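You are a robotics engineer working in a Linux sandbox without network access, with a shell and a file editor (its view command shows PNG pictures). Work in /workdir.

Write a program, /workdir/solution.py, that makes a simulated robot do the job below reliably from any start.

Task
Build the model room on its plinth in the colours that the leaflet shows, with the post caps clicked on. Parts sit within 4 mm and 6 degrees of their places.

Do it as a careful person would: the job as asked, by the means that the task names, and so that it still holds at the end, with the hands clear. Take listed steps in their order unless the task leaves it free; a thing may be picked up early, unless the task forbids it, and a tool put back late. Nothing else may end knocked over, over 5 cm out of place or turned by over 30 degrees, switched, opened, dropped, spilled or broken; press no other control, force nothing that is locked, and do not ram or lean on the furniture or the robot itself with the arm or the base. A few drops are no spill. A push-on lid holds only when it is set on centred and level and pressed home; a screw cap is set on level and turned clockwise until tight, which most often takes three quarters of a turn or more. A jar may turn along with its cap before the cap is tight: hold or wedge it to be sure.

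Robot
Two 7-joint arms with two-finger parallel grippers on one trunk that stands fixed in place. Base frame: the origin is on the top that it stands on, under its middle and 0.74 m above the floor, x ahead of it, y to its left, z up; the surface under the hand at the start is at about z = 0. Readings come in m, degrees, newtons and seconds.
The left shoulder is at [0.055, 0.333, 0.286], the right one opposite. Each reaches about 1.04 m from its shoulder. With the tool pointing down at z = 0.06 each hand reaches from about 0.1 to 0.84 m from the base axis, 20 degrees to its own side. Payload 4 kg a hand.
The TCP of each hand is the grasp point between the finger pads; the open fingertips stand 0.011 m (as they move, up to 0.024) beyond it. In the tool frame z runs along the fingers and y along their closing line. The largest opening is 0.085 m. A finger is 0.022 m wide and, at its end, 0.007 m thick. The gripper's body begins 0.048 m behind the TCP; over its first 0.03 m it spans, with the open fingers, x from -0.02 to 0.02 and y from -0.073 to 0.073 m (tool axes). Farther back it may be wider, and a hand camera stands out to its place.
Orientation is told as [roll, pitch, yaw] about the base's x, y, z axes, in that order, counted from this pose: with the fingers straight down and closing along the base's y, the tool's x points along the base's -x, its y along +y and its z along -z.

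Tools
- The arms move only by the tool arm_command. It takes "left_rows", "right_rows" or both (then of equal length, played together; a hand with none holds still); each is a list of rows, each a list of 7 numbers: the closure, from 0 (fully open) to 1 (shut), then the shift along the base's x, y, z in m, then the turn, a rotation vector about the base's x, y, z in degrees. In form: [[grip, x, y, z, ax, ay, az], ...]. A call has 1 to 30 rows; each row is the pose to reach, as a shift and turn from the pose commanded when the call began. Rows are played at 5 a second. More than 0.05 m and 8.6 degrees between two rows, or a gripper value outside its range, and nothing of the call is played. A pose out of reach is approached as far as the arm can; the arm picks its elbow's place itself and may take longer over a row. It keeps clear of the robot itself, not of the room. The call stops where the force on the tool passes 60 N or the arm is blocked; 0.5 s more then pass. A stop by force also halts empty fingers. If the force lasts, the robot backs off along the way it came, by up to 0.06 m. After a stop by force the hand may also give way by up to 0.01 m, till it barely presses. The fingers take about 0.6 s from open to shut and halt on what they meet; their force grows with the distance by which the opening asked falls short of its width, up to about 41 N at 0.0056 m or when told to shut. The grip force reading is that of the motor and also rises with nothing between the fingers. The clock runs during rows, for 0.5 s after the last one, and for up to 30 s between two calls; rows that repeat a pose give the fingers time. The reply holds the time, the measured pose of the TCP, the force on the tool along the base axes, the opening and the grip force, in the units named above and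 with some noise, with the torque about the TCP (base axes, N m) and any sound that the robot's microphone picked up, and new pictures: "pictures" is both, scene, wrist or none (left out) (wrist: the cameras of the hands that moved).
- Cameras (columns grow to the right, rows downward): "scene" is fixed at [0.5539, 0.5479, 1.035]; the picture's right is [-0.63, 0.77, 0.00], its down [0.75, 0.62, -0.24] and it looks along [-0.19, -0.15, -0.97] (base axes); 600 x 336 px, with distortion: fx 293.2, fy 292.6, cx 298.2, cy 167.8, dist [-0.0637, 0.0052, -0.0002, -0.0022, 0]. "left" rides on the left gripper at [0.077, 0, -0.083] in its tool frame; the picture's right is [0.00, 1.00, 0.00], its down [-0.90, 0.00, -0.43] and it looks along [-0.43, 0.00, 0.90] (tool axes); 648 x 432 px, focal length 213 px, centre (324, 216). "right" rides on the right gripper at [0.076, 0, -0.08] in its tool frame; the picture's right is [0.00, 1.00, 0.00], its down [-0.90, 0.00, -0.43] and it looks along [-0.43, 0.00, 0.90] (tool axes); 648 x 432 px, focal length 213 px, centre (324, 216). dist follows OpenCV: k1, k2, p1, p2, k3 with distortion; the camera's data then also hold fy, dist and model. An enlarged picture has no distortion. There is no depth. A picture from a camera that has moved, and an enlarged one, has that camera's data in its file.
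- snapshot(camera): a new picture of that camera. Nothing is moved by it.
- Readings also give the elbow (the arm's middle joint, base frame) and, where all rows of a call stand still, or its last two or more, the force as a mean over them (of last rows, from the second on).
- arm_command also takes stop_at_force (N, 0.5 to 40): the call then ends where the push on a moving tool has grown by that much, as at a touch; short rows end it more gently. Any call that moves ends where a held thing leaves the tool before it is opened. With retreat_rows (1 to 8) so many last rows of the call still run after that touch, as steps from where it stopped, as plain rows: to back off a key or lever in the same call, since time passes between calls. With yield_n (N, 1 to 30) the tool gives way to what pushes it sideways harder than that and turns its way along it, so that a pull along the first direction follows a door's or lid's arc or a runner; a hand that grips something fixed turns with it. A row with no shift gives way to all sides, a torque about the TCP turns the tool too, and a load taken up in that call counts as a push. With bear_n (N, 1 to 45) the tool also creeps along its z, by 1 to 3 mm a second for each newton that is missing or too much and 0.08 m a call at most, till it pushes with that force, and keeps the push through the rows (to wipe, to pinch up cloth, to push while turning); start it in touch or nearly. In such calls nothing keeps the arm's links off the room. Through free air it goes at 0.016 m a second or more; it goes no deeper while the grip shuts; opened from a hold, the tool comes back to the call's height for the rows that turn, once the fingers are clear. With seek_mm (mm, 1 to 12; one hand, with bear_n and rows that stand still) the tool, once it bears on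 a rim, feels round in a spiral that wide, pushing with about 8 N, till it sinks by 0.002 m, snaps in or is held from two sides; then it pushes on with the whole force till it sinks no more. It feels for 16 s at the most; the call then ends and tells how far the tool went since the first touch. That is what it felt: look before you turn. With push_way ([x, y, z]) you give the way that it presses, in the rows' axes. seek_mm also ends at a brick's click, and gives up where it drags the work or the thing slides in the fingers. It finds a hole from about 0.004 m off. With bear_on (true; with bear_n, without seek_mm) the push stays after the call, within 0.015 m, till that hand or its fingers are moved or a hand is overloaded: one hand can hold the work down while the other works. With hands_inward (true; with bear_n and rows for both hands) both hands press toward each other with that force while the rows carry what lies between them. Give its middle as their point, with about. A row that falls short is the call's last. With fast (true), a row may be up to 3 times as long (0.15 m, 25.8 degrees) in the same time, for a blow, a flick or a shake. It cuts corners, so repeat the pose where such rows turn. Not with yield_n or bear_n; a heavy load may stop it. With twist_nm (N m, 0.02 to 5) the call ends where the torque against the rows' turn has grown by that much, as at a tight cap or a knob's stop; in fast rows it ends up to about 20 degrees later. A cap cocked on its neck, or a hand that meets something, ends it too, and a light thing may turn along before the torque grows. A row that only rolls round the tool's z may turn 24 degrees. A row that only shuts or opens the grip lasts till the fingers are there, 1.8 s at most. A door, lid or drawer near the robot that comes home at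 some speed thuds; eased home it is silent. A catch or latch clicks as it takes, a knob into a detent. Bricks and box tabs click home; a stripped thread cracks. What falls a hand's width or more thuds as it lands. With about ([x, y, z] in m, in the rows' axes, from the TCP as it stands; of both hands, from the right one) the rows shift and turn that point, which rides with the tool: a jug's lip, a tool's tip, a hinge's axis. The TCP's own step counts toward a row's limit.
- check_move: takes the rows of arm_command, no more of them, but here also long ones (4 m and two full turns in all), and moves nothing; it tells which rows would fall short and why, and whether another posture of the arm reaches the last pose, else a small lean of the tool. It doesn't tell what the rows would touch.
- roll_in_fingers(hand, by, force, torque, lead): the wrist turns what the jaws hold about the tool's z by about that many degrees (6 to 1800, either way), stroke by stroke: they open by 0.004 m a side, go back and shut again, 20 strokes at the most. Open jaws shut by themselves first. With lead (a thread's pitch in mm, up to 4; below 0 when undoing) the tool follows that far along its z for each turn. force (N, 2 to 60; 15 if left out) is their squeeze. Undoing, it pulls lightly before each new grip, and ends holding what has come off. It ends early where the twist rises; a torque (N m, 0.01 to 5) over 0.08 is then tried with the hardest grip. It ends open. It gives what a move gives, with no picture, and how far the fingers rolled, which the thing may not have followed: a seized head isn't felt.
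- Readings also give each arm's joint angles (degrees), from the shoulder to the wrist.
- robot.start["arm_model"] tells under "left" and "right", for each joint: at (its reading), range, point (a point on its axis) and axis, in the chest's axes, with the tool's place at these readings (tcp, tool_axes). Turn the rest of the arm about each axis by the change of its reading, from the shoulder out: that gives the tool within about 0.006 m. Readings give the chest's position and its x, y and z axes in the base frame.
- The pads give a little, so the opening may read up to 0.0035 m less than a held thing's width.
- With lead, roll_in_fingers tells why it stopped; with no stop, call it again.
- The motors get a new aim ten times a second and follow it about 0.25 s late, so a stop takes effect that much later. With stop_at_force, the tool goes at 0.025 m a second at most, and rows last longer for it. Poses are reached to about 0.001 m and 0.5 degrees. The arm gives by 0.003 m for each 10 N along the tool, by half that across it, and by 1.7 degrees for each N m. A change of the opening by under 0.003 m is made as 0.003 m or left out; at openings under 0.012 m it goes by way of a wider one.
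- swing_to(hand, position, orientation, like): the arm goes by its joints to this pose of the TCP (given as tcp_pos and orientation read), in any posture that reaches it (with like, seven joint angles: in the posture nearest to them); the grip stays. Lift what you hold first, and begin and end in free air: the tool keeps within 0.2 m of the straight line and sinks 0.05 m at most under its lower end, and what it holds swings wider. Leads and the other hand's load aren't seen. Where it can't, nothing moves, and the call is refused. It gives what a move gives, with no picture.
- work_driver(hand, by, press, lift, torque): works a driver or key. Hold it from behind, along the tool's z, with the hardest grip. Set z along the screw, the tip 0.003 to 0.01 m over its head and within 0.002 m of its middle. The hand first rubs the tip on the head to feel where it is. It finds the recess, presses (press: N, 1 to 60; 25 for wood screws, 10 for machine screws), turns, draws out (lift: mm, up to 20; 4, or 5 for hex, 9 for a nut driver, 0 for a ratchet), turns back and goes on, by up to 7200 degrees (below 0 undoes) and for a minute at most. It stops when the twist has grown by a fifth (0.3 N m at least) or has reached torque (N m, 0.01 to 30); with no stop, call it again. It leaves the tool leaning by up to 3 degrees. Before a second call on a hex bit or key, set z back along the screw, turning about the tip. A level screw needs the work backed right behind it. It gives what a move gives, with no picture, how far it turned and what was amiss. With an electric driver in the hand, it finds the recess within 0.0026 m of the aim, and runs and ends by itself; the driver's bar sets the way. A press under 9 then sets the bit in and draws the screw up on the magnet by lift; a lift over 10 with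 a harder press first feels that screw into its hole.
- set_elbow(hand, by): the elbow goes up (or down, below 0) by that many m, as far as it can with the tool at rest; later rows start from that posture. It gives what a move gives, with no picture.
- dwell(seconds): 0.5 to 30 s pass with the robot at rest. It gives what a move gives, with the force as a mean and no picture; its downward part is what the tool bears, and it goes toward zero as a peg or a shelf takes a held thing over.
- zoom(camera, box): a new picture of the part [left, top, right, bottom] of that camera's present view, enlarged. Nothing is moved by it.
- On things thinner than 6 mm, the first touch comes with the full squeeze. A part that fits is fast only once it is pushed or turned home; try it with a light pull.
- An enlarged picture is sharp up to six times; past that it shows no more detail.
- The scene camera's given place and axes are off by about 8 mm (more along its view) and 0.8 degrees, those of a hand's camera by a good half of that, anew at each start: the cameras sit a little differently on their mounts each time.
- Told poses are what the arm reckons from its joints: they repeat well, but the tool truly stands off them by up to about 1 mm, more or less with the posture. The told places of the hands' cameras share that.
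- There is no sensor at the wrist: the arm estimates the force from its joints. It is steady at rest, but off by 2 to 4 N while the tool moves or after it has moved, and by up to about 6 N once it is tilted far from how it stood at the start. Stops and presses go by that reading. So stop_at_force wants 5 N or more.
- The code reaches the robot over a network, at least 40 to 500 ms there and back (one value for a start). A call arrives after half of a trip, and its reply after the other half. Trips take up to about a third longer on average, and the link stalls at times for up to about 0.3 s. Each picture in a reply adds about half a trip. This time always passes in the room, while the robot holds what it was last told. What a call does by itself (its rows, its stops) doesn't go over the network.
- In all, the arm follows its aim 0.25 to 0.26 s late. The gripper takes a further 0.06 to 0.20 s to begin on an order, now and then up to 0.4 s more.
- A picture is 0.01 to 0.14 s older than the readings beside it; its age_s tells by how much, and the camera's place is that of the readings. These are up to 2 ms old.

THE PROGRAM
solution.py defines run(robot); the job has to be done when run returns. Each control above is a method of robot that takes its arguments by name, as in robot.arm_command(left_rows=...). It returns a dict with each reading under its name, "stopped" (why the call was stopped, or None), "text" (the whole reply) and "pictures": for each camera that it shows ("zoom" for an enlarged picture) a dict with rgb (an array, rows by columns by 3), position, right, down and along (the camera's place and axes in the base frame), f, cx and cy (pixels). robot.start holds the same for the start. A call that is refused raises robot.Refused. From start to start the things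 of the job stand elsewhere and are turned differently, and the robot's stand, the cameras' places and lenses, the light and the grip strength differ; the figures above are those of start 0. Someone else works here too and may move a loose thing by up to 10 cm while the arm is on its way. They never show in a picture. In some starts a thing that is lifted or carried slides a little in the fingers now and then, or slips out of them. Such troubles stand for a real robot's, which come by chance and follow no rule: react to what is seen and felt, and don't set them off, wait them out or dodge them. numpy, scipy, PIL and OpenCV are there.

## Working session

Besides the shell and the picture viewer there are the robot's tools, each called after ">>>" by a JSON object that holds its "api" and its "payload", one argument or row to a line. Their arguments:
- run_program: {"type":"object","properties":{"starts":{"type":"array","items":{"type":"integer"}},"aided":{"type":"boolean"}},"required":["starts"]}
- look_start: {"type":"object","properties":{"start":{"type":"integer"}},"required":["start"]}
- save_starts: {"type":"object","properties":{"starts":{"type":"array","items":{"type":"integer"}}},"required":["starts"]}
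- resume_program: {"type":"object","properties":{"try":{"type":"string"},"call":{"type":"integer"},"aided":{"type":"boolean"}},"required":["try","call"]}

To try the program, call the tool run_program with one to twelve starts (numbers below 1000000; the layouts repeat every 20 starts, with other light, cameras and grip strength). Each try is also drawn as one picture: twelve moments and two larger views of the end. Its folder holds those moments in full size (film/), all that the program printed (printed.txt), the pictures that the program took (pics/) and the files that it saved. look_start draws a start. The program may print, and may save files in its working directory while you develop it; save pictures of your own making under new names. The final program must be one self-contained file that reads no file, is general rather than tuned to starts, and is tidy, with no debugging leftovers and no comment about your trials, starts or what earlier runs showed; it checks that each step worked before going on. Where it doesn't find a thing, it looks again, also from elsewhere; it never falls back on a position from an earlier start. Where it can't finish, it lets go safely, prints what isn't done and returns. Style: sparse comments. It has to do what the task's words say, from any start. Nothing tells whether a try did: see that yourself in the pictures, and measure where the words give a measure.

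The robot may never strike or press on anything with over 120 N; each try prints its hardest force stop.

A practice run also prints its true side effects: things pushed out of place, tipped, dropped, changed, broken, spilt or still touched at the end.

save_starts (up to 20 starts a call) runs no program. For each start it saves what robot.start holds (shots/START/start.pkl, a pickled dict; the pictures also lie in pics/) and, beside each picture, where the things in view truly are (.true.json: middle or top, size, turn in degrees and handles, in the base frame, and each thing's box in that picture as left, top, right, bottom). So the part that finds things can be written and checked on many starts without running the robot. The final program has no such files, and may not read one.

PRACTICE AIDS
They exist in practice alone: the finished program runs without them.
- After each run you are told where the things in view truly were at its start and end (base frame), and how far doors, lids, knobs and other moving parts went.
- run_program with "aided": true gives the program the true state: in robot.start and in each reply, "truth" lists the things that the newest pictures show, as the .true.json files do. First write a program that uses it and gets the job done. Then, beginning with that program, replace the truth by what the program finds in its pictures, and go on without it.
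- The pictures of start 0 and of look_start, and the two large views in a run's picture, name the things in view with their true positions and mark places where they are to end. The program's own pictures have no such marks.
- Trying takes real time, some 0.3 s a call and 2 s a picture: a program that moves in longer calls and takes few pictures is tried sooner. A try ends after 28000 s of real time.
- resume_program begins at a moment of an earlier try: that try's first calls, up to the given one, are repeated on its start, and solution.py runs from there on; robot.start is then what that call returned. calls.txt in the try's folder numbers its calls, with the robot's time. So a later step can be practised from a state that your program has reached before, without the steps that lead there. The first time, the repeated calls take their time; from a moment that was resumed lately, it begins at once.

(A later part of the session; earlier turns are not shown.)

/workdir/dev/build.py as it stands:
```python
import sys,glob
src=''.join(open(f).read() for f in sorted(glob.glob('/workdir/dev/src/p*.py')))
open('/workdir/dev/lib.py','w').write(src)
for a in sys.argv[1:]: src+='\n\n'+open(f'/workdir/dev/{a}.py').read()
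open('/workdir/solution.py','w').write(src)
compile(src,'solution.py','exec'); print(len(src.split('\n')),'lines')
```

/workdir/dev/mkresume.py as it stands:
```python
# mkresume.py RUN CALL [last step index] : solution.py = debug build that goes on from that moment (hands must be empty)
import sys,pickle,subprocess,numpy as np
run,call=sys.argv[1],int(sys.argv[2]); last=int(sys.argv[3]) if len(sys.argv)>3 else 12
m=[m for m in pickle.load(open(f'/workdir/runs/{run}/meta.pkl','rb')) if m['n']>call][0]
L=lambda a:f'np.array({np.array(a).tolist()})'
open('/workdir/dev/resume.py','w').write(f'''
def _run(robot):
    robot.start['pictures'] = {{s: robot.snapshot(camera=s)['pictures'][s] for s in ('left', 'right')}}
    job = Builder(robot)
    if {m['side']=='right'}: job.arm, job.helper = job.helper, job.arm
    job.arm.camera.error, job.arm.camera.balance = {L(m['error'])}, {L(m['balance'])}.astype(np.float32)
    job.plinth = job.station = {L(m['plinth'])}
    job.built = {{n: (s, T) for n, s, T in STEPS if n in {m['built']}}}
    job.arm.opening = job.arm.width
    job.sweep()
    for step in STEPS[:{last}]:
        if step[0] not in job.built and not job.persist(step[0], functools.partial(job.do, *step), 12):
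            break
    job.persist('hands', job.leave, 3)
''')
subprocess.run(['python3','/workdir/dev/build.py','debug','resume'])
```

```bash
cd /workdir && cat dev/src/p4_arm.py; cat dev/lg.sh; cat dev/sm.sh
```

```text
# ---------------------------------------------------------------- the arms

class Link:
    """The robot with its latest readings."""

    def __init__(self, robot):
        self.robot, self.now, self.clicks = robot, dict(robot.start), 0

    def call(self, tool, **arguments):
        try:
            reply = getattr(self.robot, tool)(**arguments)
        except self.robot.Refused as refusal:
            raise Trouble(f'{tool} was refused: {refusal}') from refusal
        if 'left_tcp_pos' in reply:
            self.now = reply
        self.clicks += any(sound in str(reply.get('heard')) for sound in ('snap', 'click'))
        return reply


def split_pose(R):
    """Tool axes as a lean (a rotation vector) and a yaw."""
    lean = swing(-Z, R[:, 2])
    return rotvec(lean), heading(lean.T @ R @ DOWN @ X)


def join_pose(lean, yaw):
    return turn(lean, np.linalg.norm(lean)) @ tool_down(yaw)


# In degrees: the bends of elbow and wrist, the last joint, and what is left before the wrist would bend backward.
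Posture = collections.namedtuple('Posture', 'bend flex roll unflipped elbow')


class Arm:
    def __init__(self, link, side):
        self.link, self.side, self.mirror = link, side, 1 if side == 'left' else -1
        start = link.robot.start
        model = start['arm_model'][side]
        joints = np.array(model['point']) + start['chest position']
        self.shoulder = np.array([*joints[0, :2], joints[1, 2]])
        self.upper, self.fore = np.linalg.norm(joints[3] - joints[1]), np.linalg.norm(joints[5] - joints[3])
        self.wrist = np.linalg.norm(np.array(model['tcp']) - model['point'][5])
        self.aim, self.settled, self.stuck = self.pose, 1, False
        self.opening, self.holding = WIDE_OPEN, False
        self.camera = Camera(start['pictures'][side], self.pose)
        self.rigid = wrist_boxes() + CAMERA_HOUSING.at(self.camera.mount)
        self.rigid_skin = self.rigid.skin(14 * MM)
        self.skins = {}

    def reading(self, name):
        return np.array(self.link.now[f'{self.side}_{name}'], float)

    @property
    def pose(self):
        R = Rotation.from_euler('xyz', self.reading('orientation'), degrees=True).as_matrix()
        return frame(self.reading('tcp_pos'), R @ DOWN)

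    @property
    def width(self):
        return float(self.reading('grip_width'))

    def front(self):
        """The fingers and the palm as they stand."""
        return (finger_boxes(self.width) + palm_boxes(self.width)).at(self.pose)

    def skin(self, opening):
        """Points on the fingers, and on the rest of the hand."""
        key = round(opening / MM)
        if key not in self.skins:
            self.skins[key] = (finger_boxes(key * MM).skin(4.5 * MM),
                               np.vstack([palm_boxes(key * MM).skin(10 * MM), self.rigid_skin]))
        return self.skins[key]

    def radius(self, p):
        return np.linalg.norm((p - self.shoulder)[:2])

    def azimuth(self, p):
        return heading(p - self.shoulder)

    def posture(self, T):
        """The arm with the tool at this pose and the elbow up."""
        tool = T[:3, 2]
        reach = T[:3, 3] - self.wrist * tool - self.shoulder
        d = np.linalg.norm(reach)
        bend = np.degrees(np.arccos(np.clip((d * d - self.upper ** 2 - self.fore ** 2) / (2 * self.upper * self.fore), -1, 1)))
        rise = np.arccos(np.clip((d * d + self.upper ** 2 - self.fore ** 2) / (2 * d * self.upper), -1, 1))
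        hinge = unit(np.cross(Z, reach))
        elbow = self.upper * (np.cos(rise) * reach + np.sin(rise) * np.cross(reach, hinge)) / d
        forearm = unit(reach - elbow)
        flexing = np.cross(forearm, tool)
        axis = unit(flexing + 0.25 * hinge)
        roll = np.degrees(np.arctan2(-axis @ T[:3, 0], -axis @ T[:3, 1]))
        unflipped = 6 + np.degrees(flexing @ hinge + np.linalg.norm(np.cross(flexing, hinge)))
        return Posture(bend, angle(forearm, tool), roll, unflipped, self.shoulder + elbow)

    def ease(self, T):
        """Degrees left to the nearest joint limit; below 0 the pose is out of reach."""
        bend, flex, roll, unflipped, _ = self.posture(T)
        return min(2 * (141.5 - bend), bend - 18, 112 - flex, 163 - abs(roll), unflipped)

    def rows(self, poses):
        closure = 1.0 if self.holding else 1 - self.opening / WIDE_OPEN
        return [[float(v) for v in (closure, *(T[:3, 3] - self.aim[:3, 3]), *rotvec(T[:3, :3] @ self.aim[:3, :3].T))]
                for T in poses]

    def line(self, goals, step=0.04):
        return [T for a, b in zip([self.aim, *goals], goals) for T in steps(a, b, step)]

    def play(self, poses, **options):
        """Plays the poses; False where the arm was stopped."""
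        while poses:
            count = 30
            for i, T in enumerate(poses[:30]):
                if gap(self.aim, T)[1] > 165:
                    count = i
                    break
            batch, poses, begun = poses[:count], poses[count:], self.aim
            reply = self.link.call('arm_command', **{f'{self.side}_rows': self.rows(batch)}, pictures='none', **options)
            self.track(reply, begun, batch, 'bear_n' in options)
            if self.holding and (self.width < 3 * MM or 'left the tool' in str(reply['stopped'])):
                self.holding, self.opening = False, self.width
                raise Dropped('the part slipped out of the fingers')
            if reply['stopped'] or (poses and np.any(np.greater(gap(self.aim, poses[0]), (0.049, 8.5)))):
                return False
        return True

    def track(self, reply, begun, batch, pressing):
        """Keeps an estimate of the commanded pose, which the rows count from."""
        pose = self.pose
        if "row's line" in str(reply['stopped']):
            along = [blend(a, b, t) for a, b in zip([begun] + batch, batch) for t in np.linspace(0, 1, 21)]
            self.aim, self.settled = min(along, key=lambda T: np.linalg.norm(T[:3, 3] - pose[:3, 3])), 1
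        elif reply['stopped'] or pressing or np.any(np.greater(gap(pose, batch[-1]), (4 * MM, 2))):
            self.aim, self.settled = pose, 0
        elif np.linalg.norm(self.reading('wrist_force')) > 5.5:
            self.aim = batch[-1]
        else:
            self.settled += 1
            self.aim = blend(batch[-1], pose, max(0.25, 1 / self.settled))

    def move(self, *goals, step=0.04, **options):
        return self.play(self.line(goals, step), **options)

    def reach(self, *goals, step=0.04, **options):
        """Moves and makes sure that the hand got there."""
        if not self.move(*goals, step=step, **options) or np.any(np.greater(gap(self.pose, goals[-1]), (5 * MM, 3))):
            raise Trouble(f'the {self.side} hand did not get where it was sent')

    def feel(self, goal, force, step=0.004):
        """Moves slowly; False where it meets something first."""
        return self.move(goal, step=step, stop_at_force=force)

    def touch(self, goal):
        """Goes on to the goal; True where it comes to bear on something first. A stop may be false, so it is tested."""
        way = unit(goal[:3, 3] - self.aim[:3, 3])
        for _ in range(5):
            self.feel(goal, 7)
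            stopped = self.pose
            if (goal - stopped)[:3, 3] @ way < 2 * MM:
                return False
            self.move(shifted(self.aim, 2 * MM * way))
            if (self.pose - stopped)[:3, 3] @ way < 1.2 * MM:
                break
        return True

    def sink(self, goals):
        """Goes down by way of the goals; False once the hand lags, which shows a touch sooner than the force does."""
        lag = 0.0
        for i, goal in enumerate(goals):
            height, asked = self.pose[2, 3], self.aim[2, 3] - goal[2, 3]
            free = self.feel(goal, 9)
            lag += (i > 0) * (asked - height + self.pose[2, 3])
            if not free or lag > 1.3 * MM:
                return False
        return True

    def seek(self):
        self.play([self.aim] * 2, bear_n=12, seek_mm=3, push_way=[0, 0, -1])

    def tip(self):
        return apply(self.pose, fingertip(self.width) * Z)

    def press(self, force, over):
        """Pushes down from a touch, up to that force or a click, with the fingertips kept over a point.

        The arm gives sideways under load, so each step steers it back. Returns how high the fingertips stood at the end.
        """
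        start, clicks = shifted(self.aim, (over - self.tip()) * (1, 1, 0)), self.link.clicks
        for _ in range(24):
            aside = np.clip(0.7 * (over - self.tip()), -MM, MM) + self.aim[:3, 3] - start[:3, 3]
            goal = shifted(start, np.r_[np.clip(aside[:2], -8 * MM, 8 * MM), self.aim[2, 3] - start[2, 3] - 2.5 * MM])
            if not self.play([goal]):
                break
            self.aim = goal
            if self.link.clicks > clicks or self.reading('wrist_force')[2] > force:
                break
        height = self.tip()[2]
        self.move(start, shifted(start, 0.025 * Z), step=0.008)
        return height

    def open(self, opening):
        if self.holding or abs(opening - self.opening) > 2 * MM:
            self.opening, self.holding = min(opening, WIDE_OPEN), False
            self.play([self.aim])

    def grip(self):
        self.opening = 0.0
        self.play([self.aim])
        self.holding = self.width > 3 * MM
        return self.width

    def route(self, start, goal, winding):
        """A way in front of the arm's own column and clear of the trunk, with the yaw wound the given way."""
        (lean0, yaw0), (lean1, yaw1) = split_pose(start[:3, :3]), split_pose(goal[:3, :3])
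        out0, out1 = self.azimuth(start[:3, 3]), self.azimuth(goal[:3, 3])
        twist = wrap(yaw1 - yaw0)
        twist -= winding * 360 * np.sign(twist)
        n = int(np.ceil(max(gap(start, goal)[0] / 0.036, np.hypot(twist, np.linalg.norm(lean1 - lean0)) / 7.6, 1)))
        poses = []
        for t in np.arange(1, n + 1) / n:
            p = start[:3, 3] + t * (goal[:3, 3] - start[:3, 3])
            if abs(out1 - out0) > 120:
                radius = (1 - t) * self.radius(start[:3, 3]) + t * self.radius(goal[:3, 3])
                p[:2] = (self.shoulder + radius * bearing(out0 + t * (out1 - out0)))[:2]
            for axis, radius in ((self.shoulder, 0.27), (np.zeros(3), 0.15)):
                p = kept_off(p, axis, min(apart(start, axis), apart(goal, axis), radius))
            poses.append(frame(p, join_pose(lean0 + t * (lean1 - lean0), yaw0 + t * twist)))
        return poses

    def winding(self, start, goal):
        """0 or 1: the way round that keeps the last joint off its stop."""
        joint = self.reading('joint angles')[6] * self.mirror
        first = self.posture(start).roll
        if abs(first) > 120 and abs(joint) > 100 and gap(start, self.aim)[1] < 30 and first * joint < 0:
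            first -= 360 * np.sign(first)
        ends = []
        for winding in (0, 1):
            rolls = [first] + [self.posture(T).roll for T in self.route(start, goal, winding)[::-3][::-1]]
            ends.append(abs(np.unwrap(rolls, period=360)[-1]))
        return int(ends[1] < ends[0])

    def sag(self):
        return self.posture(self.pose).elbow[2] - self.reading('elbow')[2]

    def twisted(self):
        """Near its own column the arm may drift into a posture that runs a joint against its stop."""
        joints = self.reading('joint angles')
        flipped = joints[1] < -20 and abs(joints[0] * self.mirror + self.azimuth(self.aim[:3, 3])) > 90
        return self.stuck or flipped or abs(joints[0]) > 150 or self.sag() > 0.12

    def untwist(self):
        """Swings back to the usual posture, high up and with the upper arm upright, where the hand hardly has to move."""
        self.stuck = False
        self.move(shifted(self.aim, max(0.0, 0.35 - self.aim[2, 3]) * Z))
        for out in (np.clip(self.azimuth(self.aim[:3, 3]), -15, 15), 35 * self.mirror):
            wrist = self.shoulder + 0.305 * bearing(out) + 0.375 * Z
            goal = frame(wrist + self.wrist * self.aim[:3, 2], self.aim[:3, :3])
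            roll = self.posture(goal).roll
            goal = turned(goal, turn(Z, roll - np.clip(roll, -120, 120)), wrist)
            self.move(*self.route(self.aim, goal, self.winding(self.aim, goal)))
            bend, flex, roll = self.posture(goal)[:3]
            with contextlib.suppress(Trouble):
                self.link.call('swing_to', hand=self.side, position=goal[:3, 3].tolist(),
                               orientation=Rotation.from_matrix(goal[:3, :3] @ DOWN).as_euler('xyz', degrees=True).tolist(),
                               like=np.array([-out * self.mirror, 0, 0, bend, 0, flex, roll * self.mirror]).tolist())
                self.aim, self.settled = self.pose, 0
                return

    def raise_elbow(self):
        if self.sag() > 0.05:
            self.link.call('set_elbow', hand=self.side, by=float(self.sag()))
            self.settled = 0
#!/bin/bash
# lg.sh RUN from to : compact log
f=runs/$1/log.txt
awk -F'[][]' -v a=${2:-0} -v b=${3:-99999} '{if ($0 ~ /^\[[0-9]+\]/) n=$2; if (n>=a && n<=b) print}' $f | grep -v "arm_com . {} " | sed -e 's/{"left joints.*//' -e 's/stopped in row [0-9]* (left hand): the force on the tool changed/TOUCH/' | cut -c1-${4:-200}
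#!/bin/bash
# sm.sh RUNPREFIX : troubles and scores
for d in /workdir/runs/$1*; do echo "## $(basename $d) calls $(wc -l < $d/calls.txt) insp $(grep -c 'inspect ->' $d/log.txt) sweeps $(grep -c 'sweep ->' $d/log.txt) minhold $(grep -o 'measure_hold -> [a-z]*/[a-z]* q[0-9.]*' $d/log.txt | awk '{k=substr($3,1,4); q=substr($4,2); if(!(k in m)||q<m[k])m[k]=q} END{for(k in m)printf "%s%s ",k,m[k]}')"
grep -h "!!\|SCORE\|-> False\|NONE\|Error\|put_aside ->\|set_down ->\|hand_over ->\|\] *drag" $d/log.txt | cut -c1-${2:-150}; done
```

```bash
cd /workdir && python3 dev/mkresume.py 054_start376 115 3 && dev/lg.sh 054_start376 105 150 150 | head -40
```

```text
2437 lines
[109]  pick -> w0.0221
[112]   > arm l  (314.1,586.7,227.3) F (0.8,-1.1,0.1) w 0.0281  thud
[112]  STRESS drop at (314,587,227)
[112]  !! do Dropped('the part slipped out of the fingers')
[113]  > arm r  (359.7,-329.7,329.7) F (0.8,0.9,0.4) w 0.0852  thud
[115] do =========== post 3 t=334 cpu=84
[121]  inspect -> 
       cap/gol q1.14 s0.89 n162 (338.2,556.1,15.7)y0.0t0.0 true(338,556,17)y94t0
       rail/whi q0.99 s0.80 n322 (395.1,590.4,14.7)y90.1t0.0 true(395,590,15)y90t0
[127]  inspect -> 
[134]  inspect -> 
[142]  inspect -> 
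[142]   untwist left [-42.8 -28.7  67.4 133.1  29.9  61.9  72.4]
[145]   untwist -> [-27.2  -0.5 -11.7  98.8   0.   81.4  -4.7]
```

>>> {"api": "resume_program", "payload": {
  "try": "054_start376",
  "call": 115,
  "aided": true
}}

```text
start 376: the program ran to its end; ended at 525 s after 68 calls; force stops 0; side effects: model rail on the floor; picture: runs/055_start376/film.png
truly, at the start (base frame, m): model plinth middle [0.29, 0.358, 0.011], turned -177.0 degrees; grooved post middle [0.28, 0.536, 0.085], turned 90.0 degrees; grooved post middle [0.28, 0.59, 0.085], turned 90.0 degrees; grooved post middle [0.28, 0.644, 0.085], turned 90.0 degrees; green dado panel middle [0.396, 0.062, 0.029], turned 86.0 degrees; blue dado panel middle [0.44, 0.059, 0.029], turned 86.0 degrees; dado rail middle [0.395, 0.59, 0.015], turned 90.0 degrees; dado rail middle [0.48, 0.616, 0.006], turned 97.0 degrees; yellow window wall middle [0.265, 0.07, 0.042], turned 86.0 degrees; pink clock wall middle [0.353, 0.065, 0.042], turned 86.0 degrees; post cap middle [0.366, 0.479, 0.01], turned 9.0 degrees; post cap middle [0.338, 0.556, 0.017], turned 94.0 degrees; post cap middle [0.47, 0.506, 0.013], turned 4.0 degrees; grey window wall middle [0.309, 0.068, 0.042], turned 86.0 degrees; wall panel rack middle [0.353, 0.065, 0.01], turned 86.0 degrees; pump barrel middle [0.19, -0.1, 0.048], turned 90.0 degrees
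truly, at the end (base frame, m): model plinth middle [0.344, 0.34, 0.011], turned -178.0 degrees; grooved post middle [0.418, 0.27, 0.08], turned 2.0 degrees; grooved post middle [0.274, 0.265, 0.08], turned 2.0 degrees; grooved post middle [0.414, 0.414, 0.08], turned 1.0 degrees; green dado panel middle [0.396, 0.062, 0.029], turned 86.0 degrees; blue dado panel middle [0.44, 0.059, 0.029], turned 86.0 degrees; dado rail middle [0.395, 0.59, 0.015], turned 90.0 degrees; yellow window wall middle [0.265, 0.07, 0.042], turned 86.0 degrees; pink clock wall middle [0.353, 0.065, 0.042], turned 86.0 degrees; post cap middle [0.366, 0.479, 0.01], turned 9.0 degrees; post cap middle [0.338, 0.556, 0.017], turned 94.0 degrees; post cap middle [0.47, 0.506, 0.012], turned 4.0 degrees; dose collar middle [0.23, -0.255, 0.007], turned 90.0 degrees; plunger knob middle [0.227, -0.18, 0.013], turned 90.0 degrees; grey window wall middle [0.309, 0.068, 0.042], turned 86.0 degrees; barrel cap middle [0.16, -0.22, 0.009], turned 90.0 degrees
```

```bash
cd /workdir && dev/sm.sh 055 200; cat runs/055_start376/printed.txt; dev/lg.sh 055_start376 0 999 150 | grep -v "^   " | head -70; dev/lg.sh 054_start376 0 116 160 | grep -i "SCORE\|!!\|STRESS\|thud\|do ====" 
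```

```text
## 055_start376 calls 183 insp 1 sweeps 1 minhold post0.74 
[36]  hand_over -> w0.036 0.0221
[14] sweep -> post/wh1.20(415,607) cap/go1.15(469,507) cap/go1.04(367,480) cap/go1.03(338,556) wall/pi1.02(352,65) wall/ye1.01(263,71) dado/bl0.98(440
[14] do =========== post 3 t=354 cpu=38
[21]  inspect -> 
[21]  pick post/whi q1.11 s0.80 n225 (414.9,607.2,31.0)y-178.0t102.3 true(410,606,36)y-180t102 grip(15,0,43) pitch95 cost2.6 open38
[26]  pick -> w0.0221
[27]  hand_over 
[31]   measure_hold -> post/whi q0.76 s0.80 n66 (421.8,115.0,280.3)y-178.0t89.3 true(416,114,284)y12t89 hold(-44.0,-0.7,11.4)(-0.0,-94.2,-0.2)
[36]  hand_over -> w0.036 0.0221
[36]  take_back 
[37]   pick (379.8,114.0,322.1) true(380,113,321)y1t0 grip(0,0,44) pitch0 cost0.0 open38
[42]   pick -> w0.0221
[43]  take_back -> w0.0221 0.042
[49]  measure_hold -> post/whi q0.74 s0.60 n158 (413.2,414.6,122.4)y-178.5t0.5 true(413,414,122)y2t0 hold(-0.2,-0.8,44.2)(-0.1,0.1,-0.1)
[54]   measure_hold -> post/whi q0.76 s0.62 n119 (409.4,414.0,103.0)y-178.0t0.4 true(409,413,103)y2t0 hold(-0.7,-0.9,45.4)(-0.0,0.1,-0.1)
[56]  plant -> True tcp(413.6,412.6,129.8) seat(414.3,413.3,130.7) () true(413,413,85)y1t1
[64]  find_in_place -> off(-0.1,0.1,0.6)t0.1 seat(413.7,414.2,85.2) true(414,414,85)y1t0
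[64]  measure_pegs -> (-72.2,72.3) (72.0,72.4) (-72.1,-71.9)
[35] do =========== post 1 t=112 cpu=57
[65] do =========== post 2 t=201 cpu=67
[96] do =========== post 3 t=288 cpu=77
[112]   > arm l  (314.1,586.7,227.3) F (0.8,-1.1,0.1) w 0.0281  thud
[112]  STRESS drop at (314,587,227)
[112]  !! do Dropped('the part slipped out of the fingers')
[113]  > arm r  (359.7,-329.7,329.7) F (0.8,0.9,0.4) w 0.0852  thud
[115] do =========== post 3 t=334 cpu=84
```

View /workdir/runs/055_start376/film.png

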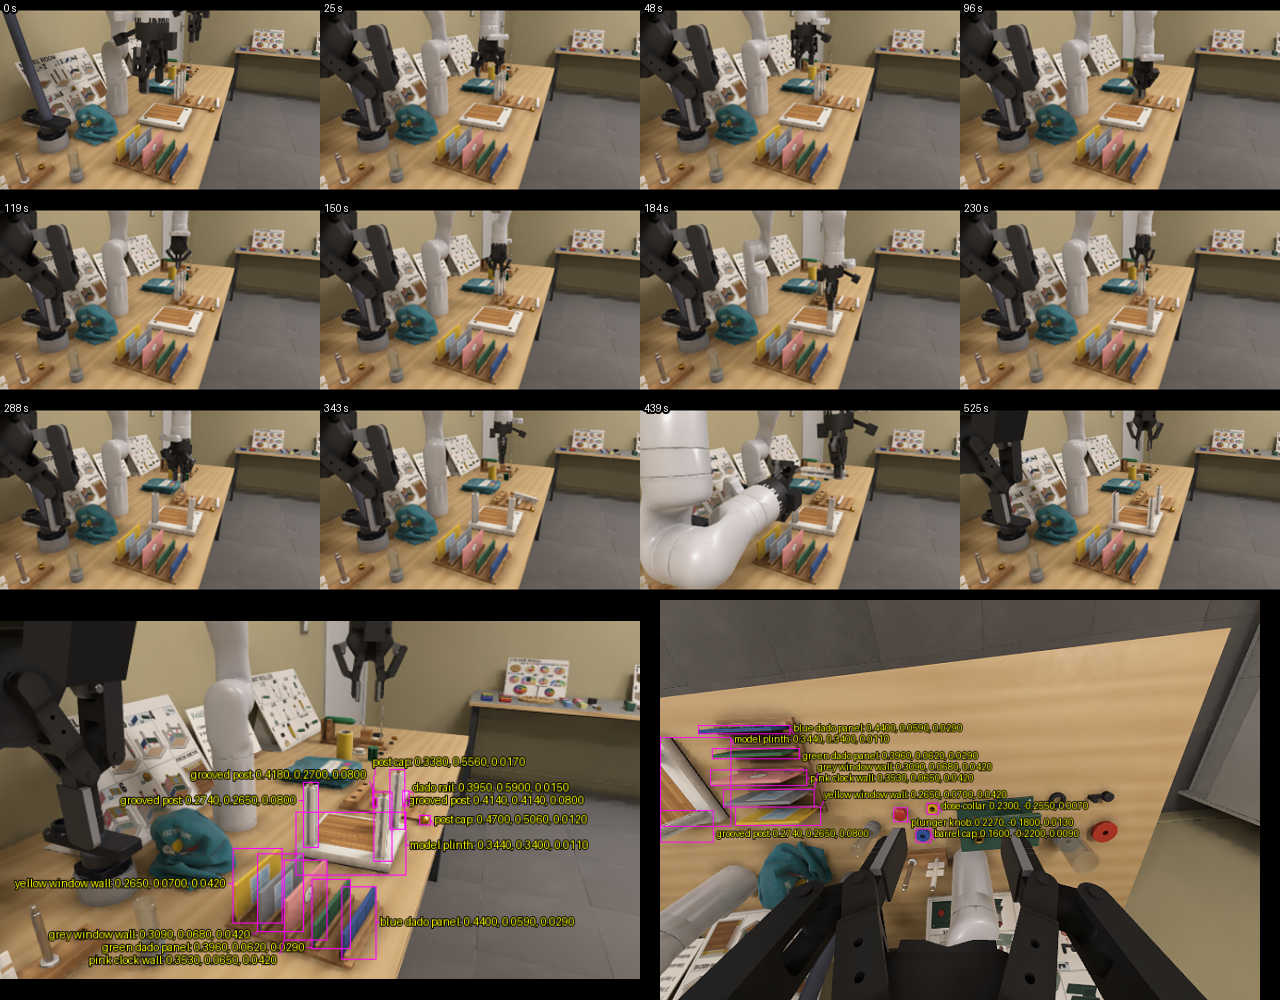

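```bash
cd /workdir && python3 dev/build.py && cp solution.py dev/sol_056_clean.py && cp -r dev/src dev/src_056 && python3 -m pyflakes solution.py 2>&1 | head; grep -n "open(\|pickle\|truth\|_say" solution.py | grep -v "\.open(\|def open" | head
```

```text
2287 lines
python3.13: No module named pyflakes
```

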